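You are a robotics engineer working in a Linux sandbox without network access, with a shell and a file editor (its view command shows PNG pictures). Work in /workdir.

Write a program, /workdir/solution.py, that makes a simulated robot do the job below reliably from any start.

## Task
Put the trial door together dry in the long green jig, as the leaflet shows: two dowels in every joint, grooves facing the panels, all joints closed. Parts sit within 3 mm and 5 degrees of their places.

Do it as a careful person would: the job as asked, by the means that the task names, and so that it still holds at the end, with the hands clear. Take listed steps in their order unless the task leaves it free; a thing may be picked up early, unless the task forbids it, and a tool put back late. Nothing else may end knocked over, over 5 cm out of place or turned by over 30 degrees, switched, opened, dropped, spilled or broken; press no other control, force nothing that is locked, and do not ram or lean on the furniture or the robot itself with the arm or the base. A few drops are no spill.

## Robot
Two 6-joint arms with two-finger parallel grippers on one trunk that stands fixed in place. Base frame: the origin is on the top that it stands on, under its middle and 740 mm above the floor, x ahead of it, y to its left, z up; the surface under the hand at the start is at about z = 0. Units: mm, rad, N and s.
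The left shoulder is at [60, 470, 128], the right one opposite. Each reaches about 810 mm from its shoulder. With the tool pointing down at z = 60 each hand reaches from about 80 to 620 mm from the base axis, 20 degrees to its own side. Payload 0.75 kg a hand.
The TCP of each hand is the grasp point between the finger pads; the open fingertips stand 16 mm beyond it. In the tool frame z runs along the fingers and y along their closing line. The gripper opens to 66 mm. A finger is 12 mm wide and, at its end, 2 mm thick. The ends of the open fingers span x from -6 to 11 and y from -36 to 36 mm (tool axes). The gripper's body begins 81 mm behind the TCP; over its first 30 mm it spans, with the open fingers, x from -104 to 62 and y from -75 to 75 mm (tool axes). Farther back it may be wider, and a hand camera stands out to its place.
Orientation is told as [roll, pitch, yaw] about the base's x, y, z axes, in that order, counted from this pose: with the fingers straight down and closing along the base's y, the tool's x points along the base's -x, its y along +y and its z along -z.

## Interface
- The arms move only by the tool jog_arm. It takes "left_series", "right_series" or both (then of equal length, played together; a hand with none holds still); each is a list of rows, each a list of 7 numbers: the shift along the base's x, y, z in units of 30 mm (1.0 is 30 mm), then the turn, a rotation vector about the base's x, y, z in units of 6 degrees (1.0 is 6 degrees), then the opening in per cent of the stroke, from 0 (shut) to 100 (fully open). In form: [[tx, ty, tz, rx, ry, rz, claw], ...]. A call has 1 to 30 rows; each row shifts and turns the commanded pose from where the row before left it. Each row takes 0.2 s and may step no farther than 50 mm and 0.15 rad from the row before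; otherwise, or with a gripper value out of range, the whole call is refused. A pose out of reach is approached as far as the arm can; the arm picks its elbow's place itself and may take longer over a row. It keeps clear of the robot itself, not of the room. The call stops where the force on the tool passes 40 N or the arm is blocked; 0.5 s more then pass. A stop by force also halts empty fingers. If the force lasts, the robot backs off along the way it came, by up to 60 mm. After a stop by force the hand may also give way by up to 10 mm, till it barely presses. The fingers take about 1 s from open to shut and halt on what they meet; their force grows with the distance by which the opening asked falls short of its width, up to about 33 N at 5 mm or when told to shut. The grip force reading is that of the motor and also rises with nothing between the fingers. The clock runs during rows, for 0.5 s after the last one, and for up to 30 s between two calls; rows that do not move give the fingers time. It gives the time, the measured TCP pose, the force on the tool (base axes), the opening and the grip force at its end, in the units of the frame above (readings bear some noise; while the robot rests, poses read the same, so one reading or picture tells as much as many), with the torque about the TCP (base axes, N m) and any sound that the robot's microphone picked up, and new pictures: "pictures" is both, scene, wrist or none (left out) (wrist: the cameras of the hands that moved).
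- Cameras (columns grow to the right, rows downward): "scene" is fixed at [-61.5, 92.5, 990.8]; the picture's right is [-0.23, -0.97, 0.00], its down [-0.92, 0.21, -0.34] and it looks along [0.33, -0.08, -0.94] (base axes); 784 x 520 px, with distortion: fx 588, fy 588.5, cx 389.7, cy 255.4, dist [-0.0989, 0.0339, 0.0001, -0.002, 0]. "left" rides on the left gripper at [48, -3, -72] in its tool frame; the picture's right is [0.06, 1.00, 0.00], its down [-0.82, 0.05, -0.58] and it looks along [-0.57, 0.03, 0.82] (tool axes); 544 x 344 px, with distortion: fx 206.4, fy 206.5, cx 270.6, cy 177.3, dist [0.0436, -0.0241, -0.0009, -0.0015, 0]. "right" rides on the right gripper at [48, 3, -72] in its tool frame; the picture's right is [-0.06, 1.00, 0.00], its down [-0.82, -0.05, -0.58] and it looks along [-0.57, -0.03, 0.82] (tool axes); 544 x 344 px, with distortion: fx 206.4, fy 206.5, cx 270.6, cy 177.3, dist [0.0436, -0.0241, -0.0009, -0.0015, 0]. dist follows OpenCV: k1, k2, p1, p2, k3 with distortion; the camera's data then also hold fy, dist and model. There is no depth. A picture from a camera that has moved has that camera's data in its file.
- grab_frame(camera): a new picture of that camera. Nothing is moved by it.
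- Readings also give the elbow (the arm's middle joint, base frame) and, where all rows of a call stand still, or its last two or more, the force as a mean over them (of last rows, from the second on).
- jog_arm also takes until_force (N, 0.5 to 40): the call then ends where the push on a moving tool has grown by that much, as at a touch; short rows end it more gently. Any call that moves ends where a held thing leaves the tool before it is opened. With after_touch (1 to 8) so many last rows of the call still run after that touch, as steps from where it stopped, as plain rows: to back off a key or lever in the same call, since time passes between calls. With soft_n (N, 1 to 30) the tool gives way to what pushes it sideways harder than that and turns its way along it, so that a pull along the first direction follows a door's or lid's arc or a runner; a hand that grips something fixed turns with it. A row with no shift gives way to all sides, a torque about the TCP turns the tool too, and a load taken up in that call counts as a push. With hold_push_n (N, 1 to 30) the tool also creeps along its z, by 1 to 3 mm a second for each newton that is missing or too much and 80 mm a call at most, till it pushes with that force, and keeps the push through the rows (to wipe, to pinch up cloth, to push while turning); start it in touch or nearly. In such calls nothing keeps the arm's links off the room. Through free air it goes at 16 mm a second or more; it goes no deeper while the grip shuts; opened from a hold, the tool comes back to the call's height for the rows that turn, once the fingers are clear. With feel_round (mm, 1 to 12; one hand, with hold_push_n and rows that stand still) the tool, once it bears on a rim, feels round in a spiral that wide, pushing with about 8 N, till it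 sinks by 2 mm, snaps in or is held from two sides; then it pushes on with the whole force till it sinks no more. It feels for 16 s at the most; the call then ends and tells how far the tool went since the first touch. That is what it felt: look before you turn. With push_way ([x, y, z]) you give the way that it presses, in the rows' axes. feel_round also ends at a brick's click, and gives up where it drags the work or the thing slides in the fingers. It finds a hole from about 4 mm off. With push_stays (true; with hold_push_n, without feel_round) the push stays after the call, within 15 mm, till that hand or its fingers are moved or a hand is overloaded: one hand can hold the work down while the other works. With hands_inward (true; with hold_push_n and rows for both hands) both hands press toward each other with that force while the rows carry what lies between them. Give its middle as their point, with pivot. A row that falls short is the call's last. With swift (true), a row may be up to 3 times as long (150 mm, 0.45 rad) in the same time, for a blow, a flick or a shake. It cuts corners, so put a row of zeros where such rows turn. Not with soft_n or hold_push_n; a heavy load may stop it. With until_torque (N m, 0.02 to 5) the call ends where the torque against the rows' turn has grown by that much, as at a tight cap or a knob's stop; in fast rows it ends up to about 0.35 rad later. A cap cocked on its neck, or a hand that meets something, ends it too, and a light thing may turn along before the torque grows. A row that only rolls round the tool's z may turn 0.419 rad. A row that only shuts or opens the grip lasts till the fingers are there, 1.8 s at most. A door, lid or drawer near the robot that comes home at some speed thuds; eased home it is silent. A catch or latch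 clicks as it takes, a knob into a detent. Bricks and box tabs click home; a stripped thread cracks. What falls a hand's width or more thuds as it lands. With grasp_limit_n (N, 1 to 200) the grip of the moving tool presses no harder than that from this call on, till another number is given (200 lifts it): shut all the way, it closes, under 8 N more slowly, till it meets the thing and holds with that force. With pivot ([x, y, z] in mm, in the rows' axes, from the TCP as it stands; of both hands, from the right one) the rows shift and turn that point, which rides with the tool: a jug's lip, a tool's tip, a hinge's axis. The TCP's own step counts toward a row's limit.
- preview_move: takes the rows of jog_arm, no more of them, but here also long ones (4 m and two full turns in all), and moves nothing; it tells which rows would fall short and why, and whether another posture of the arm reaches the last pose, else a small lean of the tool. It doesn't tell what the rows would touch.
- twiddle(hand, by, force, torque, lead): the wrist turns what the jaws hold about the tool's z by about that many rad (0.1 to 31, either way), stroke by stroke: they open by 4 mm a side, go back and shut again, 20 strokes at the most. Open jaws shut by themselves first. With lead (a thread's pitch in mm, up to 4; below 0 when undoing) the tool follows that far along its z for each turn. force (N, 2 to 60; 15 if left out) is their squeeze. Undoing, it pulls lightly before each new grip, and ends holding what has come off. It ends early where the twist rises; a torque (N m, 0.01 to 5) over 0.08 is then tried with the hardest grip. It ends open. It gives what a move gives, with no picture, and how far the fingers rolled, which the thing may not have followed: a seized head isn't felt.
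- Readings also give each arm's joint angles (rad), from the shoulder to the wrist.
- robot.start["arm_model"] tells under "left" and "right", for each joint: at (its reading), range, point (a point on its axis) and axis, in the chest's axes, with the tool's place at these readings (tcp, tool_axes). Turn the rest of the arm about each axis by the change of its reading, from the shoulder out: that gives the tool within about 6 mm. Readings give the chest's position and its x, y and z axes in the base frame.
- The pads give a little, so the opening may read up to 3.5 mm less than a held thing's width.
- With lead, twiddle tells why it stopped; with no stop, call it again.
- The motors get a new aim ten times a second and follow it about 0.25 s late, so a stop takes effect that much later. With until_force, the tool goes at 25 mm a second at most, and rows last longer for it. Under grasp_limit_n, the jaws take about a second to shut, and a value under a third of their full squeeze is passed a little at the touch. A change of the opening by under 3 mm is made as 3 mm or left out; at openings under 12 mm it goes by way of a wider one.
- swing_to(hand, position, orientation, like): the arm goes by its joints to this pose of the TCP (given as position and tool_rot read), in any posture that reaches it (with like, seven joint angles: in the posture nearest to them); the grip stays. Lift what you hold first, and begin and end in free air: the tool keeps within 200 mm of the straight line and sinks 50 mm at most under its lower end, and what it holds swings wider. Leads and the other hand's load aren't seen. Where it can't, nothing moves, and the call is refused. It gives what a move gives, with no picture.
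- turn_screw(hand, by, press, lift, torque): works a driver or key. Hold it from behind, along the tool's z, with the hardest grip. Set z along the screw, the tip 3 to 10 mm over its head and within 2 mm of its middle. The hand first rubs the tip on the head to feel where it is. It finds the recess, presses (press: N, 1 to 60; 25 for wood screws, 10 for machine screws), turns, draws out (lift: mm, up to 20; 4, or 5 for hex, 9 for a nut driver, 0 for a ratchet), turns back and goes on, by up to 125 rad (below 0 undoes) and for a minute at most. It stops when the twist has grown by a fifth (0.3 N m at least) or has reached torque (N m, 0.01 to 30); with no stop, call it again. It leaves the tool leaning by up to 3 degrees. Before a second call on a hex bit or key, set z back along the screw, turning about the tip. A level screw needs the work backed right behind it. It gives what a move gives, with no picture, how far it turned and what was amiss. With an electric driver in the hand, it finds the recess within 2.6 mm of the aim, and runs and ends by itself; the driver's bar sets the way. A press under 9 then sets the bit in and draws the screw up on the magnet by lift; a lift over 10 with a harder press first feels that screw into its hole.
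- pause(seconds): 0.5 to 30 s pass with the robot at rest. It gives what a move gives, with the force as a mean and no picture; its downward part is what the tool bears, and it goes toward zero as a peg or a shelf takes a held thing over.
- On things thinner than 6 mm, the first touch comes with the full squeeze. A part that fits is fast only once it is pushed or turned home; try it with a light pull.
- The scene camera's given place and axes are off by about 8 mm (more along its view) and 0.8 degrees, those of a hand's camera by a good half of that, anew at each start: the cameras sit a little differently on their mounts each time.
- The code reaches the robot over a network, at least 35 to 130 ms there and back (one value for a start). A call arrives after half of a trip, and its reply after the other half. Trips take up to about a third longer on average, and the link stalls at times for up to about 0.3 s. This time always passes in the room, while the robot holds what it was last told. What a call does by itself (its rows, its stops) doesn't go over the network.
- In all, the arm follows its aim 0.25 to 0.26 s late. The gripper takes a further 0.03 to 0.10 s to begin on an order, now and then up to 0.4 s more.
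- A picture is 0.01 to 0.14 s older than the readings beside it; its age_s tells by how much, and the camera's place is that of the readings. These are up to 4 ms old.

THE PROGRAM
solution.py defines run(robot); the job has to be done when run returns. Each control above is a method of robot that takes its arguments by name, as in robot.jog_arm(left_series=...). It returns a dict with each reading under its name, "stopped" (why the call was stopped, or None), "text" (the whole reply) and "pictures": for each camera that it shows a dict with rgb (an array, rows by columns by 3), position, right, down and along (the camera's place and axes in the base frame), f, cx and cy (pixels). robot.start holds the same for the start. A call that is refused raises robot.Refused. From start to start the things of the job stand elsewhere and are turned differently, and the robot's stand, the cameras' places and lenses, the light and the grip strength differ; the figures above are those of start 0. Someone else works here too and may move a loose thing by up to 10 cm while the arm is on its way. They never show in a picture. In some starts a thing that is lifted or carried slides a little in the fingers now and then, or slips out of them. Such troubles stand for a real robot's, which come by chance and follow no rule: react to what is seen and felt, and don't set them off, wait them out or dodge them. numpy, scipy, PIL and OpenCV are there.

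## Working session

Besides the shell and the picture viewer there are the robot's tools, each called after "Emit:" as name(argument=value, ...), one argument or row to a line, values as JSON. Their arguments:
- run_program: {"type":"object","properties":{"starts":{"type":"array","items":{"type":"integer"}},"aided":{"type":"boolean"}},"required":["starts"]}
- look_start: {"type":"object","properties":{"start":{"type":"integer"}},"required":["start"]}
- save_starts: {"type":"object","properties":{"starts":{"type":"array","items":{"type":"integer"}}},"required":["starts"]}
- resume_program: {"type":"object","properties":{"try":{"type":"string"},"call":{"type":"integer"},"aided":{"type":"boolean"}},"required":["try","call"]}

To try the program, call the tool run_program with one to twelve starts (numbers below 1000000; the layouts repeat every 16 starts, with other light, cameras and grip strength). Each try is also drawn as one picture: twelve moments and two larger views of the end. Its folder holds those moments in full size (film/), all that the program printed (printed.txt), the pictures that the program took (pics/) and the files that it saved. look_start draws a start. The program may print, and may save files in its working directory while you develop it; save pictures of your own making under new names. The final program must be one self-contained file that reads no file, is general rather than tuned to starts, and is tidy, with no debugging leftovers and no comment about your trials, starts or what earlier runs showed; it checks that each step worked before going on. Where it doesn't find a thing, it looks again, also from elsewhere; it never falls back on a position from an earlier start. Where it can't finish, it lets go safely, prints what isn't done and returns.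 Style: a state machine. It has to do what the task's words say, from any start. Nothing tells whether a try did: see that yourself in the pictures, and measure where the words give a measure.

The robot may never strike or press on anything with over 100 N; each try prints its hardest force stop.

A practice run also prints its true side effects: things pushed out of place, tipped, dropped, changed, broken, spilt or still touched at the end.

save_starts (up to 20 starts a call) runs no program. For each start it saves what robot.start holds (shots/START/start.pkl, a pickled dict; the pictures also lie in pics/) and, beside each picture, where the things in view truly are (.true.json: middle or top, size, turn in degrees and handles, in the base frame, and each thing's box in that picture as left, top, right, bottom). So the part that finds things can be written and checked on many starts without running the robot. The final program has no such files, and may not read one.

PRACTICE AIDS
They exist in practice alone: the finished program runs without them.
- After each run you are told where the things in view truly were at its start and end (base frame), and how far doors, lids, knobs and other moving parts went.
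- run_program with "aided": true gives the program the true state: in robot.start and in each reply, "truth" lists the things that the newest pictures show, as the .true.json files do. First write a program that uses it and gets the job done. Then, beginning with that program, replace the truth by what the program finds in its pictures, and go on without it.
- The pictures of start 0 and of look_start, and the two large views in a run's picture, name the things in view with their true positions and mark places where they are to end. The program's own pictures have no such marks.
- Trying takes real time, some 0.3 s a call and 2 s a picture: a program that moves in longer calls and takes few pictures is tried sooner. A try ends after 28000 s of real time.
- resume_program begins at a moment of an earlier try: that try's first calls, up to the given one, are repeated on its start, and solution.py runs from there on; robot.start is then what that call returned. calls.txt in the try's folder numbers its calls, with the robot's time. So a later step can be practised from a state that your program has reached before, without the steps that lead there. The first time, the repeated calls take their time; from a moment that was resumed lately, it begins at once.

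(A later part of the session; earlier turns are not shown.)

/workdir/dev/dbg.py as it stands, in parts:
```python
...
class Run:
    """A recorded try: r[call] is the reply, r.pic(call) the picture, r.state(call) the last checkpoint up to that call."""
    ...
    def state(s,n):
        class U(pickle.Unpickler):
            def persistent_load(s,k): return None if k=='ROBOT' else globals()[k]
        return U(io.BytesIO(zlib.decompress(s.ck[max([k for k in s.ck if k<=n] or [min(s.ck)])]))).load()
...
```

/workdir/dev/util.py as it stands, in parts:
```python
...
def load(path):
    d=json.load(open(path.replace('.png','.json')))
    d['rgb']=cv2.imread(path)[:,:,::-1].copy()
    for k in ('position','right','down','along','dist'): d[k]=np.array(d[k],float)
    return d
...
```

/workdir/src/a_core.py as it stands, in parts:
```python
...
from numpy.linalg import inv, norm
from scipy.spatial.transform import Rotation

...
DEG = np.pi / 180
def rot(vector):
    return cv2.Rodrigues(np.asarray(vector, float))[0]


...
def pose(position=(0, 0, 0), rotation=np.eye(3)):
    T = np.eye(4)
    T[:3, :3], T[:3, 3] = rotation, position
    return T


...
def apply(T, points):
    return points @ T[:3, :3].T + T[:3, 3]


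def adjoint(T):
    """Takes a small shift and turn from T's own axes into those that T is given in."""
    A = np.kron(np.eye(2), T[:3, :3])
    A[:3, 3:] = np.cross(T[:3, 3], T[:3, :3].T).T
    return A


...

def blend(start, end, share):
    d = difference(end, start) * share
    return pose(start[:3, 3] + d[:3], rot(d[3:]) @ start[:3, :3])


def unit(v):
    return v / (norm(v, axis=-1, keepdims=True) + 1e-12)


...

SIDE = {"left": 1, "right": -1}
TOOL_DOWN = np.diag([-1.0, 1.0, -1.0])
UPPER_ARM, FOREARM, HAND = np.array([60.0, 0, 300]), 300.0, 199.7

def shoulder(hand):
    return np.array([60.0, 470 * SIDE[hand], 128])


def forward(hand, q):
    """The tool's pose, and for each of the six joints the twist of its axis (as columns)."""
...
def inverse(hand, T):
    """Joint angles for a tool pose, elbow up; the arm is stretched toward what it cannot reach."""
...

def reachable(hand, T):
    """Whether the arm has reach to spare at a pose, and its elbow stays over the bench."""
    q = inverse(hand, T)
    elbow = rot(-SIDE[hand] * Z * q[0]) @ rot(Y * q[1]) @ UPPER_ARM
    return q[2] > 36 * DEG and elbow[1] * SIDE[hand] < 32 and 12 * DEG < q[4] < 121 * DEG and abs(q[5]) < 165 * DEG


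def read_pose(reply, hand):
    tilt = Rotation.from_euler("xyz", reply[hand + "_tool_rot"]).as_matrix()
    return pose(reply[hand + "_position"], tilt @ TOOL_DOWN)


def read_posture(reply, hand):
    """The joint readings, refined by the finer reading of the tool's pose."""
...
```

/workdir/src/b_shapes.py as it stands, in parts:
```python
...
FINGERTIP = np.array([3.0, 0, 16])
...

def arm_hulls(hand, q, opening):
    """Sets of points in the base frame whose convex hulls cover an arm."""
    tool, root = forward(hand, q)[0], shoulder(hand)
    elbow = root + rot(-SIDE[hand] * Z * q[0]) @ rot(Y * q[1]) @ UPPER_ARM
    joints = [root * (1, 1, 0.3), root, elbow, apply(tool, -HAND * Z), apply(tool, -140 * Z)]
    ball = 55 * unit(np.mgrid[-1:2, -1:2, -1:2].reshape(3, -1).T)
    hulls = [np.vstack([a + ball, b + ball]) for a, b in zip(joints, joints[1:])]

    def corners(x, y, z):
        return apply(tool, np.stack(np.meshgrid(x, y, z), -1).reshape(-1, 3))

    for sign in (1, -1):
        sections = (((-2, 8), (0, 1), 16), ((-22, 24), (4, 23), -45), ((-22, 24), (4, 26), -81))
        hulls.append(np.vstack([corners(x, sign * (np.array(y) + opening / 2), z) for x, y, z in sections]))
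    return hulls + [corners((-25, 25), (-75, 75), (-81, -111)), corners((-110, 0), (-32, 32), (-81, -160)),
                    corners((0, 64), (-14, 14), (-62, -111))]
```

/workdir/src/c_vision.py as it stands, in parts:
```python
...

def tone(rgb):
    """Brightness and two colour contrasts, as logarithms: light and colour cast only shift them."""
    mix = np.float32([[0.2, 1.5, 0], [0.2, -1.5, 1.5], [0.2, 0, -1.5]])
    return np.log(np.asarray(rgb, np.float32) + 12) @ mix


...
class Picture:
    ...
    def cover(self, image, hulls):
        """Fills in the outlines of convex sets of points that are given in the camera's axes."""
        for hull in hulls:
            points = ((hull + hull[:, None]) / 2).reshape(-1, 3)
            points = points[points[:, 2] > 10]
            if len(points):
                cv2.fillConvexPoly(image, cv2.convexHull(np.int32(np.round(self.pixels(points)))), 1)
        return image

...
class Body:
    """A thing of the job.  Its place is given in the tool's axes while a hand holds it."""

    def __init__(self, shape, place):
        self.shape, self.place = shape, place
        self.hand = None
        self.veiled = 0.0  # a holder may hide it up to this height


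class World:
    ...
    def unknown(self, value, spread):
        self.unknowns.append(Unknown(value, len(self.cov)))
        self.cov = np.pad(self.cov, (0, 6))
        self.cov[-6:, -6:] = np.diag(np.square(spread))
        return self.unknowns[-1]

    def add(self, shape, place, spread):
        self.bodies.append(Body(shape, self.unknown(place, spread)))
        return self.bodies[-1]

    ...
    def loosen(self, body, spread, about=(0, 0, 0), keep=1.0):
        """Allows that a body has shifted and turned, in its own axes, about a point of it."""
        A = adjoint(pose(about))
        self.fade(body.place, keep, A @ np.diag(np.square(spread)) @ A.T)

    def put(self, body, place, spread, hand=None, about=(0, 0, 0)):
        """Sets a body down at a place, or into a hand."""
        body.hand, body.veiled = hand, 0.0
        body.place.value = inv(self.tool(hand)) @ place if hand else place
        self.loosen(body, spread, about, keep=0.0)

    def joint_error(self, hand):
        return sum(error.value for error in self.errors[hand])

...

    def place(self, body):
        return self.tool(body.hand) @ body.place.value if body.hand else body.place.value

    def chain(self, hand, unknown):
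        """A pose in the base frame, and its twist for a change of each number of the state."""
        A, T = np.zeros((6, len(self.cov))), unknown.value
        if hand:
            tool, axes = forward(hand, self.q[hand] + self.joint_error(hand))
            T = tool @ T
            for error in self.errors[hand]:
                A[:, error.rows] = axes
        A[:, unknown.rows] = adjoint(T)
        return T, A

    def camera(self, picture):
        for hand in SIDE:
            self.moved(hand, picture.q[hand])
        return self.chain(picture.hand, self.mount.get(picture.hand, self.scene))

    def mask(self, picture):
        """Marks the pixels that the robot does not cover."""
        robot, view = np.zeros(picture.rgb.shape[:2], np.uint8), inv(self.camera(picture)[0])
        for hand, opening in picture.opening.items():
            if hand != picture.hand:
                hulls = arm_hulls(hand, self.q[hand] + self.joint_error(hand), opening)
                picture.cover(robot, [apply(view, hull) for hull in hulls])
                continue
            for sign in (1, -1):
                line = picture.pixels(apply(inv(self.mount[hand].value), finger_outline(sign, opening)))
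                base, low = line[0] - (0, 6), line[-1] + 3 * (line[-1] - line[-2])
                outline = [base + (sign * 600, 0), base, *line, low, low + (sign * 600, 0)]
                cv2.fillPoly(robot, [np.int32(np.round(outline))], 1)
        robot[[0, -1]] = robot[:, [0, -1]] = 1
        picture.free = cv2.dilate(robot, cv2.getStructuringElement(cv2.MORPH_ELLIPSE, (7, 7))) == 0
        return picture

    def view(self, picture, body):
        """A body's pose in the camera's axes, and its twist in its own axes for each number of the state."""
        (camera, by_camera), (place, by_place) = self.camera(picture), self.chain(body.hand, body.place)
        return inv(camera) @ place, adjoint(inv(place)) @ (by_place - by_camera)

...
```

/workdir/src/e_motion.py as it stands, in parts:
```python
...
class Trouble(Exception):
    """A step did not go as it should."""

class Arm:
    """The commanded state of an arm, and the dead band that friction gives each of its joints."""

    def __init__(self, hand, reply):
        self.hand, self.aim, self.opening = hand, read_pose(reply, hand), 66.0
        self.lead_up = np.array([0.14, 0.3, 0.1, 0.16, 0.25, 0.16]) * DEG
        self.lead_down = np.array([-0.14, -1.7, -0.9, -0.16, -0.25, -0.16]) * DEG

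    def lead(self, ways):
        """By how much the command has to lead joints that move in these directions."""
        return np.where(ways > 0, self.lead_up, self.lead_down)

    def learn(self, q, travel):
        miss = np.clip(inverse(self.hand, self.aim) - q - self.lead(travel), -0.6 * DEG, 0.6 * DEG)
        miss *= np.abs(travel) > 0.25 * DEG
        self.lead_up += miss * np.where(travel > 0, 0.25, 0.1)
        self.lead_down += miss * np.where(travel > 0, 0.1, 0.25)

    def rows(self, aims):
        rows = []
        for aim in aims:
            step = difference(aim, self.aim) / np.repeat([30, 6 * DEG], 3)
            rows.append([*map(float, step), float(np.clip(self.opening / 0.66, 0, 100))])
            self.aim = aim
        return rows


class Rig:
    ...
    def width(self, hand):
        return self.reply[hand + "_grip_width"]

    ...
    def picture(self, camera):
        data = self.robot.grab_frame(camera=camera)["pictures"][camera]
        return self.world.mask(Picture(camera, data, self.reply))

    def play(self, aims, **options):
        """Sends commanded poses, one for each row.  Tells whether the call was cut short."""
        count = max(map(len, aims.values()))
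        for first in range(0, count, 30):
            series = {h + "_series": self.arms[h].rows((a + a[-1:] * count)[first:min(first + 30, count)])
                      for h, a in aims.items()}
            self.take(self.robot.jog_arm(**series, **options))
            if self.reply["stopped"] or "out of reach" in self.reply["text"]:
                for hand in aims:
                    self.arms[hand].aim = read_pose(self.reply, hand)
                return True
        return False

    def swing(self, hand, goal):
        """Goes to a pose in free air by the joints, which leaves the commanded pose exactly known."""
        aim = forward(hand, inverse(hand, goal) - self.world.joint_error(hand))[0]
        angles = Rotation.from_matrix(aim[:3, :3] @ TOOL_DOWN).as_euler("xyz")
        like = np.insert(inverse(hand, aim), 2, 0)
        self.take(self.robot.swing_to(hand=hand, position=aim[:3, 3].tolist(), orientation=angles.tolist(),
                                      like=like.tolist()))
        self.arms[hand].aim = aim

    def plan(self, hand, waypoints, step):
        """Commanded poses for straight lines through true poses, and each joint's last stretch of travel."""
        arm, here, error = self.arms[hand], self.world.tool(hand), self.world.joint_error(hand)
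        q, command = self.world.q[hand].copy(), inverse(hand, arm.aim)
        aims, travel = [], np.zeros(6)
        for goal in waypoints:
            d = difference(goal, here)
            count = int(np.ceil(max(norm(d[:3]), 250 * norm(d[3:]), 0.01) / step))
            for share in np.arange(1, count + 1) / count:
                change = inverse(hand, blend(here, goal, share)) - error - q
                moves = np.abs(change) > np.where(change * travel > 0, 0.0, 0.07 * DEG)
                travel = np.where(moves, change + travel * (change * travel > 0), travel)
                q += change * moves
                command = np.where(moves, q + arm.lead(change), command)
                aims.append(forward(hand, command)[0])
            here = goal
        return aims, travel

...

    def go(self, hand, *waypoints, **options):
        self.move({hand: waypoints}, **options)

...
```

View /workdir/pics/a.png

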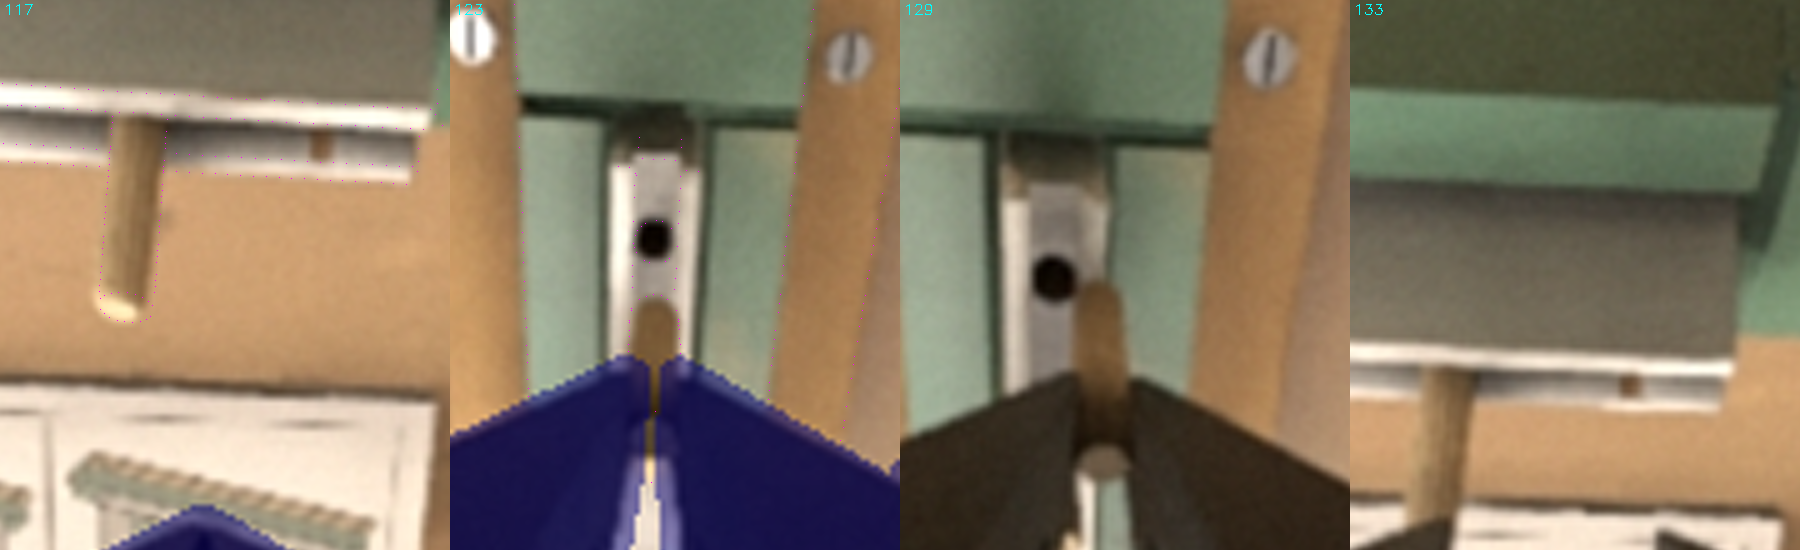

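```bash
cd /workdir
cat > /tmp/v.py <<'E'
exec(open('/workdir/dev/dbg.py').read()); exec(open('/workdir/dev/x0.py').read())
D=[]
for name,src,n0 in (('014_start0','013_start0',100),('010_start0','010_start0',25)):
    r=Run(name); aim=Run(src).state(n0).g.arms['left'].aim
    for n in range(n0+1,r.base+len(r.R)):
        c,k,d=r.R[n-r.base]
        if c!='jog_arm' or 'left_series' not in k: continue
        if d['stopped']: break
        for row in k['left_series']: aim=pose(aim[:3,3]+30*np.array(row[:3]),rot(np.array(row[3:6])*6*DEG)@aim[:3,:3])
        q=read_posture(d,'left'); T,ax=forward('left',q); J=adjoint(pose(-T[:3,3]))@ax
        tau=-J.T@np.r_[d['left_ft_force'],1000*np.array(d['left_ft_torque'])]
        print(n,(inverse('left',aim)-q)/DEG,tau/1000,np.round(q/DEG,1))
E
python3 /tmp/v.py
```

```text
102 [-0.1  -0.07 -0.24  0.13  0.24 -0.21] [ 0.06  0.74  0.39  0.12 -0.08  0.01] [ 54.   15.8  94.3  -3.8  68.5 -37. ]
104 [-0.14 -0.26  0.34  0.14 -0.52 -0.27] [0.11 1.78 1.69 0.14 0.24 0.04] [ 54.   16.5  94.4  -3.7  68.1 -37. ]
105 [-0.06 -0.26  0.33  0.15 -0.48 -0.21] [-0.2   2.63  2.13 -0.05  0.14 -0.04] [ 53.9  16.6  94.9  -3.8  67.5 -37. ]
106 [-0.07 -0.07  0.65  0.25 -0.76 -0.22] [ 0.    6.01  4.18  0.09 -0.04 -0.05] [ 53.9  16.6  94.9  -3.9  67.2 -37. ]
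107 [-0.06  0.34  0.65  0.19 -0.74 -0.19] [-0.24  7.38  5.32  0.05  0.13 -0.04] [ 53.9  16.3  95.3  -3.8  66.7 -37. ]
108 [-0.09  0.59  0.82  0.22 -0.95 -0.21] [-0.06  8.19  5.56  0.16 -0.1   0.  ] [ 53.9  16.3  95.5  -3.9  66.4 -36.9]
109 [-0.09  1.08  0.72  0.18 -0.81 -0.1 ] [-0.29  8.71  5.82  0.08 -0.12 -0.04] [ 53.9  15.9  96.   -3.9  65.7 -37. ]
110 [-0.05  1.32  0.98  0.13 -1.11 -0.12] [ 0.12 11.05  6.86  0.34 -0.49 -0.02] [ 53.9  15.9  96.1  -3.8  65.4 -36.9]
111 [-0.01  1.75  0.99  0.05 -1.16 -0.07] [ 0.29 12.7   7.79  0.38 -0.56 -0.05] [ 53.8  15.6  96.4  -3.8  65.  -37. ]
112 [-0.02  2.15  0.98  0.12 -1.13 -0.08] [ 0.29 13.96  9.04  0.44 -0.25 -0.04] [ 53.8  15.4  96.8  -3.8  64.4 -36.9]
113 [ 0.06  2.4   1.23  0.04 -1.4   0.02] [-0.08 15.65  9.36  0.25 -0.83 -0.07] [ 53.7  15.3  96.9  -3.8  64.1 -37. ]
26 [-0.   -0.16  0.04 -0.25 -0.45  0.15] [-0.15  1.01  1.11  0.1   0.13 -0.04] [ 50.6   8.2 102.4 -22.3  66.9  55.4]
28 [-0.18 -0.   -0.04 -0.3  -0.05  0.09] [-0.24  1.17  1.26  0.09  0.14 -0.01] [ 47.9   8.1 111.9 -24.2  57.   56.2]
30 [-0.05 -0.26  0.33 -0.36 -0.37  0.14] [-0.31  0.98  0.95  0.05  0.07 -0.  ] [ 47.6  10.8 113.7 -25.4  53.   58. ]
31 [-0.27 -0.24  0.   -0.14  0.28 -0.65] [-0.7   0.95  1.9  -0.11  0.93 -0.1 ] [ 47.8  10.8 114.  -25.6  52.3  58.8]
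32 [-0.17 -2.14 -0.82 -0.53  0.24 -0.56] [-0.8  -2.73 -2.13 -0.86  0.39 -0.14] [ 47.7  10.  113.3 -24.4  54.   58.4]
35 [-0.25 -2.72 -0.9  -1.05 -0.31 -1.07] [-0.76 -3.81 -4.16 -1.33 -0.35 -0.2 ] [ 48.3   9.1 112.1 -23.9  57.1  57.7]
38 [-0.05 -2.03 -0.88 -0.3   0.2  -0.05] [-0.38 -2.36 -1.77 -0.5   0.18 -0.  ] [ 47.8   5.2 108.6 -23.   62.5  54. ]
41 [ 0.06 -1.69 -0.95 -0.28  0.13 -0.02] [ 0.1  -2.06 -1.77 -0.3   0.04 -0.01] [ 48.    0.1  90.2 -20.9  84.8  46.3]
44 [ 0.2  -0.59 -0.37  0.14 -0.89  0.06] [ 0.11 -2.51 -3.87  0.11 -2.51  0.03] [ 61.6  37.9  53.3  -0.2  85.8 -30. ]
45 [ 0.16 -0.51  0.09  0.11 -0.24 -0.23] [ 0.41  0.92  1.21  0.12  0.56 -0.04] [ 61.7  38.2  57.8  -0.2  80.7 -30.4]
48 [ 0.33 -0.73 -0.43 -0.34 -0.21  0.51] [ 0.18 -2.51 -4.21 -0.02 -2.66  0.05] [ 62.3  40.9  55.3  -2.1  82.4 -29.6]
51 [ 0.18 -0.63  0.2   0.02 -0.22  0.13] [-0.24  0.93  1.14 -0.05  0.51  0.05] [ 62.5  41.4  58.   -2.5  79.  -29.2]
52 [ 0.27 -0.69  0.23  0.11 -0.21 -0.25] [ 0.41  1.12  1.09  0.19  0.43 -0.08] [ 62.4  41.8  59.1  -2.3  77.7 -29.3]
53 [ 0.22 -2.16  0.55  0.26 -0.59 -0.19] [ 0.25 -0.5   0.32  0.15  0.62 -0.05] [ 62.5  41.8  59.1  -2.4  77.6 -29.4]
54 [ 0.22 -0.07  0.31  0.17 -0.39 -0.23] [ 0.98  8.57  5.99  0.56  1.   -0.07] [ 62.5  41.5  59.9  -2.3  76.7 -29.3]
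55 [ 0.12 -0.55  0.28  0.17 -0.31 -0.19] [ 0.36  3.31  2.35  0.19  0.41 -0.05] [ 62.6  42.   59.9  -2.3  76.6 -29.4]
56 [ 0.05 -2.83 -0.95  0.15  0.38  0.42] [-0.32 -2.29 -1.46 -0.11 -0.11  0.01] [ 62.6  41.2  55.2  -2.3  82.7 -29.4]
59 [ 0.28 -0.1   0.09 -0.13 -0.33  0.4 ] [0.33 1.26 1.15 0.18 0.02 0.01] [ 65.4   6.8 111.9  -3.7  59.9 -25.9]
62 [ 0.2   0.08 -0.08  0.19 -0.18  0.28] [0.4  1.37 1.43 0.3  0.2  0.04] [ 65.5   9.3 114.   -3.7  55.1 -25.6]
64 [ 0.21  0.09 -0.21  0.03  0.03  0.26] [ 0.1   1.55  1.45 -0.    0.38 -0.04] [ 65.5   9.3 114.2  -3.5  54.9 -25.6]
66 [ 0.08 -1.96 -0.72 -0.01 -0.07  0.24] [ 0.15 -1.61 -1.57  0.09 -0.13  0.05] [ 65.6   6.7 112.   -3.5  59.7 -25.6]
68 [-0.01 -0.31 -0.69 -0.12 -0.04 -0.02] [ 0.11 -0.71 -2.75 -0.02 -1.53  0.01] [ 64.3  15.8  88.8  -3.4  73.8 -27. ]
```

```bash
cd /workdir
python3 - <<'E'
p='/workdir/src/a_core.py'; s=open(p).read()
a=s.index("def reachable"); b=s.index("def read_pose")
s=s[:a]+'''def elbow(hand, q):
    return shoulder(hand) + rot(-SIDE[hand] * Z * q[0]) @ rot(Y * q[1]) @ UPPER_ARM


def comfortable(hand, q, spare=0.0):
    """Whether a posture has so many degrees of travel to spare, and its elbow stays over the bench."""
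    low, high = np.array([(36, -120, 15, -165), (150, 120, 121, 165)])
    within = (q[2:] / DEG > low + spare) & (q[2:] / DEG < high - spare)
    return within.all() and (elbow(hand, q) - shoulder(hand))[1] * SIDE[hand] < 32


'''+s[b:]
open(p,'w').write(s)

p='/workdir/src/b_shapes.py'; s=open(p).read()
a=s.index("def arm_hulls")
s=s[:a]+'''# Rows of balls (centre and radius) that cover a finger and the rest of the hand, in tool axes.
FINGER_BALLS = np.vstack([np.linspace(*row) for row in (
    ((1, 1.5, 13.5, 3), (-12, 13, -45, 11), 10), ((5, 1.5, 13.5, 3), (14, 13, -45, 11), 10),
    ((1, 9, -25, 8), (1, 14, -70, 13), 4), ((-12, 14, -65, 13), (14, 14, -65, 13), 2))])
HAND_BALLS = np.vstack([np.linspace(*row) for row in (
    ((-10, -65, -92, 13), (-10, 65, -92, 13), 9), ((10, -65, -92, 13), (10, 65, -92, 13), 9),
    ((53, 0, -81, 15), (25, 0, -100, 12), 3), ((-30, 0, -125, 34), (-80, 0, -128, 34), 3),
    ((0, 0, -125, 38), (0, 0, -HAND, 38), 4))])


def arm_balls(hand, q, opening):
    """Balls in the base frame that cover an arm."""
    tool, middle = forward(hand, q)[0], elbow(hand, q)
    finger = FINGER_BALLS + (0, opening / 2, 0, 0)
    balls = np.vstack([finger, finger * (1, -1, 1, 1), HAND_BALLS])
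    balls[:, :3] = apply(tool, balls[:, :3])
    return np.vstack([balls, np.linspace(balls[-1], (*middle, 42), 9),
                      np.linspace((*middle, 50), (*shoulder(hand), 60), 6)])

'''
open(p,'w').write(s)

p='/workdir/src/c_vision.py'; s=open(p).read()
s=s.replace('''        for hull in hulls:
            points = ((hull + hull[:, None]) / 2).reshape(-1, 3)
            points = points[points[:, 2] > 10]
''','''        for hull in hulls:
            points = hull[hull[:, 2] > 10]
''')
s=s.replace('''    """A thing of the job.  Its place is given in the tool's axes while a hand holds it."""

    def __init__(self, shape, place):
        self.shape, self.place = shape, place
        self.hand = None
''','''    """A thing of the job.  Its place is given in the axes of its bearer: a hand, a body or None for the bench."""

    def __init__(self, shape, place, bearer):
        self.shape, self.place, self.bearer = shape, place, bearer
''')
s=s.replace('''    def add(self, shape, place, spread):
        self.bodies.append(Body(shape, self.unknown(place, spread)))''','''    def add(self, shape, place, spread, bearer=None):
        self.bodies.append(Body(shape, self.unknown(place, spread), bearer))''')
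a=s.index("    def put(self"); b=s.index("    def joint_error")
s=s[:a]+'''    def put(self, body, bearer, place, spread, about=(0, 0, 0)):
        """Hands a body over to a new bearer, in whose axes the place is given."""
        body.bearer, body.place.value, body.veiled = bearer, place, 0.0
        self.loosen(body, spread, about, keep=0.0)

'''+s[b:]
a=s.index("    def place(self"); b=s.index("    def camera(self")
s=s[:a]+'''    def place(self, body):
        """The pose of a body or of any other bearer in the base frame."""
        if isinstance(body, Body):
            return self.place(body.bearer) @ body.place.value
        return self.tool(body) if body else np.eye(4)

    def chain(self, bearer, unknown):
        """A pose in the base frame, and its twist for a change of each number of the state."""
        T, A = np.eye(4), np.zeros((6, len(self.cov)))
        if isinstance(bearer, Body):
            T, A = self.chain(bearer.bearer, bearer.place)
        elif bearer:
            T, axes = forward(bearer, self.q[bearer] + self.joint_error(bearer))
            for error in self.errors[bearer]:
                A[:, error.rows] = axes
        T = T @ unknown.value
        A[:, unknown.rows] = adjoint(T)
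        return T, A

'''+s[b:]
s=s.replace("self.chain(body.hand, body.place)","self.chain(body.bearer, body.place)")
s=s.replace('''                hulls = arm_hulls(hand, self.q[hand] + self.joint_error(hand), opening)
                picture.cover(robot, [apply(view, hull) for hull in hulls])
''','''                balls = arm_balls(hand, self.q[hand] + self.joint_error(hand), opening)[:, None]
                picture.cover(robot, apply(view, balls[..., :3]) + balls[..., 3:] * ALL_ROUND)
''')
s=s.replace('''def tone(rgb):''','''ALL_ROUND = unit(np.mgrid[-1:2, -1:2, -1:2].reshape(3, -1).T)


def tone(rgb):''')
open(p,'w').write(s)

p='/workdir/src/e_motion.py'; s=open(p).read()
s=s.replace('''class Arm:
''','''# What stands fixed round the station, as poses and half sizes: the camera's post, the wall on the left,
# and the leaflet as far forward as it ever leans.
FIXTURES = [(pose((0, 0, 400)), (25, 25, 400)), (pose((300, 700, 400)), (900, 90, 900)),
            (pose((465, 40, 0), rot(Y * 31 * DEG)) @ pose((50, 0, 150)), (50, 290, 150))]


class Space:
    """The room that an arm and its load have among the things and beside the other arm."""

    def __init__(self, rig, hand, floor=36.0, ignore=(), other_poses=(), opening=None):
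        world, other = rig.world, OTHER[hand]
        self.hand, self.floor, self.opening = hand, floor, opening or max(rig.width(hand), rig.arms[hand].opening)
        boxes = FIXTURES + [(world.place(b) @ pose(b.shape.limits.mean(0)), b.shape.size / 2)
                            for b in world.bodies if b.bearer != hand and b not in ignore]
        self.frames, self.halves = inv([T for T, _ in boxes]), np.array([half for _, half in boxes])
        self.other = np.vstack([arm_balls(other, inverse(other, T), rig.width(other))
                                for T in other_poses or [world.tool(other)]])
        self.load = np.zeros((0, 4))
        for body in world.bodies:
            if body.bearer == hand:
                radius, (low, high) = body.shape.size[0] / 2, body.shape.limits
                grid = [np.linspace(a + radius, b - radius, 1 + int((b - a) / 18)) for a, b in zip(low, high)]
                centres = apply(body.place.value, np.stack(np.meshgrid(*grid), -1).reshape(-1, 3))
                self.load = np.c_[centres, np.full(len(centres), radius)]

    def room(self, T, spare=0.0):
        """The least gap round the arm at a pose of the tool; far below zero if the pose is out of reach."""
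        q = inverse(self.hand, T)
        if not comfortable(self.hand, q, spare):
            return -100.0
        balls = np.vstack([arm_balls(self.hand, q, self.opening), np.c_[apply(T, self.load[:, :3]), self.load[:, 3]]])
        centres, radii = balls[:, :3], balls[:, 3]
        local = centres @ self.frames[:, :3, :3].transpose(0, 2, 1) + self.frames[:, None, :3, 3]
        things = norm(np.maximum(np.abs(local) - self.halves[:, None], 0), axis=2).min(0)
        arm = (cdist(centres, self.other[:, :3]) - self.other[:, 3]).min(1) - 10
        return (np.min([things, arm, centres[:, 2] - self.floor], 0) - radii).min()

    def route(self, start, goal, margin=18.0):
        """Waypoints of a short way that keeps a margin, which may shrink toward the way's ends."""
        random, ends = np.random.default_rng(0), [(T, self.room(T)) for T in (start, goal)]

        def free(T):
            return self.room(T) >= min([margin] + [room - 2 + 0.1 * span(T, end) if room > -100 else
                                                   -100 if span(T, end) < 50 else 5 for end, room in ends])

        def passable(a, b):
            count = int(span(a, b) / 12) + 2
            return all(free(blend(a, b, share)) for share in random.permutation(count - 1) / count + 1 / count)

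        nodes, tested, postures = [start, goal], {}, np.array([inverse(self.hand, T) for T in (start, goal)])
        for draws in (0, 40, 80, 160):
            for share in np.clip(random.uniform(-0.3, 1.3, draws), 0, 1):
                aside = random.normal((-40, 20 * SIDE[self.hand], 70), 70) * (random.random(3) < (0.6, 0.6, 0.9))
                via = pose(aside) @ forward(self.hand, (1 - share, share) @ postures)[0]
                nodes += [via] * bool(free(via))
            lengths = np.array([[span(a, b) + 30 for b in nodes] for a in nodes])
            for _ in range(150):
                for (a, b), good in tested.items():
                    lengths[a, b] = lengths[b, a] = lengths[a, b] * good
                before, way = dijkstra(lengths, indices=0, return_predecessors=True)[1], [1]
                while before[way[0]] >= 0:
                    way.insert(0, before[way[0]])
                if way[0] != 0:
                    break
                for edge in zip(way, way[1:]):
                    tested[edge] = tested.get(edge) or passable(nodes[edge[0]], nodes[edge[1]])
                    if not tested[edge]:
                        break
                else:
                    return [nodes[i] for i in way[1:]]
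        raise Trouble("there is no free way")


class Arm:
''',1)
s=s.replace('''    def __init__(self, hand, reply):
        self.hand, self.aim, self.opening = hand, read_pose(reply, hand), 66.0
''','''    GIVE = DEG / np.array([3e3, 4e3, 8e3, 1.2e3, 1.5e3, 1e3])  # of each joint, for a torque of 1 N mm

    def __init__(self, hand, reply):
        self.hand, self.aim, self.opening = hand, read_pose(reply, hand), 66.0
        self.aim_known = False
''')
s=s.replace('''                    self.arms[hand].aim = read_pose(self.reply, hand)
''','''                    self.arms[hand].aim, self.arms[hand].aim_known = read_pose(self.reply, hand), False
''')
s=s.replace('''        self.arms[hand].aim = aim

    def plan(self, hand, waypoints, step):''','''        self.arms[hand].aim, self.arms[hand].aim_known, self.arms[hand].strain = aim, True, np.zeros(6)

    def plan(self, hand, waypoints, step, push):''')
s=s.replace("        self.aim_known = False\n","        self.aim_known = False\n        self.strain = np.zeros(6)  # the part of the joints' command that makes the tool push\n")
a=s.index("        q, command = self.world.q[hand].copy()"); b=s.index("    def go(self")
s=s[:a]+'''        q, command = self.world.q[hand].copy(), inverse(hand, arm.aim) - arm.strain
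        commands, travel = [], np.zeros(6)
        for goal in waypoints:
            count = int(span(goal, here) / step) + 1
            for share in np.arange(1, count + 1) / count:
                change = inverse(hand, blend(here, goal, share)) - error - q
                moves = np.abs(change) > np.where(change * travel > 0, 0.0, 0.04 * DEG)
                travel = np.where(moves, change + travel * (change * travel > 0), travel)
                q += change * moves
                command = np.where(moves, q + arm.lead(change), command)
                commands.append(command)
            here = goal
        strain = arm.GIVE * (forward(hand, q + error)[1].T @ np.r_[push, np.cross(apply(here, FINGERTIP), push)])
        commands += commands[-1:] * int(np.abs(strain - arm.strain).max() / DEG)
        commands = commands + np.linspace(arm.strain, strain, len(commands) + 1)[1:]
        arm.strain = strain
        return [forward(hand, command)[0] for command in commands], travel

    def move(self, paths, step=24.0, push=None):
        """Moves one hand or both.  With a push (N, base axes) the tool is in touch and presses that way."""
        plans = {hand: self.plan(hand, path, step, 0 * Z if push is None else push) for hand, path in paths.items()}
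        if self.play({hand: aims + aims[-1:] for hand, (aims, _) in plans.items()}):
            raise Trouble("a move was cut short")
        for hand, (_, travel) in plans.items():
            if push is None:
                self.arms[hand].learn(self.world.q[hand], travel)

    def travel(self, hand, goal):
        """Goes to a pose by a way that is clear of everything known."""
        if not self.arms[hand].aim_known:
            self.swing(hand, self.world.tool(hand))
        self.go(hand, *Space(self, hand).route(self.world.tool(hand), goal))

'''+s[b:]
s=s.replace("self.arms[hand].aim, self.arms[hand].aim_known = read_pose(self.reply, hand), False","self.arms[hand].restart(read_pose(self.reply, hand), known=False)")
s=s.replace("self.arms[hand].aim, self.arms[hand].aim_known, self.arms[hand].strain = aim, True, np.zeros(6)","self.arms[hand].restart(aim, known=True)")
s=s.replace('''    def lead(self, ways):''','''    def restart(self, aim, known):
        self.aim, self.aim_known, self.strain = aim, known, np.zeros(6)

    def lead(self, ways):''')
open(p,'w').write(s)

p='/workdir/src/a_core.py'; s=open(p).read()
s=s.replace("from scipy.spatial.transform","from scipy.sparse.csgraph import dijkstra\nfrom scipy.spatial.distance import cdist\nfrom scipy.spatial.transform")
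s=s.replace('''def blend(start''','''def span(a, b):
    """How far apart two poses are, a turn being counted by the way that the wrist goes."""
    cosine = ((a[:3, :3] * b[:3, :3]).sum() - 1) / 2
    return max(norm(a[:3, 3] - b[:3, 3]), 220 * np.arccos(np.clip(cosine, -1, 1)))


def blend(start''')
s=s.replace('SIDE = {"left": 1, "right": -1}\n','SIDE = {"left": 1, "right": -1}\nOTHER = {"left": "right", "right": "left"}\n')
open(p,'w').write(s)
E
python3 - <<'E'
import pickle
d=pickle.load(open('/workdir/shots/0/start.pkl','rb'))
m=d['arm_model']['left']; print([j['range'] for j in m['joints']] if 'joints' in m else m)
E
```

```text
{'at': [0.63757, -0.11676, 0.0, 1.29224, 0.00105, 1.97851, 0.63652], 'range': [[-3.05433, 3.05433], [-1.81514, 1.22173], [0.0, 0.0], [0.03491, 3.10669], [-3.05433, 3.05433], [-1.8326, 2.19911], [-3.05433, 3.05433]], 'point': [[60.0, 470.0, -48.0], [60.0, 470.0, 0.0], [60.0, 470.0, 0.0], [79.4, 455.6, 304.9], [227.8, 345.7, 381.9], [301.9, 290.8, 420.4], [300.8, 291.5, 315.7]], 'axis': [[0.0, 0.0, -1.0], [0.5952, 0.8036, 0.0], [0.0, 0.0, 0.0], [0.5952, 0.8036, 0.0], [-0.7416, 0.5493, -0.385], [0.5955, 0.8033, -0.0009], [0.0106, -0.0067, 0.9999]], 'slides': [False, False, False, False, False, False, False], 'tcp': [299.9, 292.1, 220.7], 'tool_axes': [[-1.0, 0.0005, 0.0098], [0.0006, 1.0, 0.0067], [-0.0098, 0.0067, -0.9999]]}
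```

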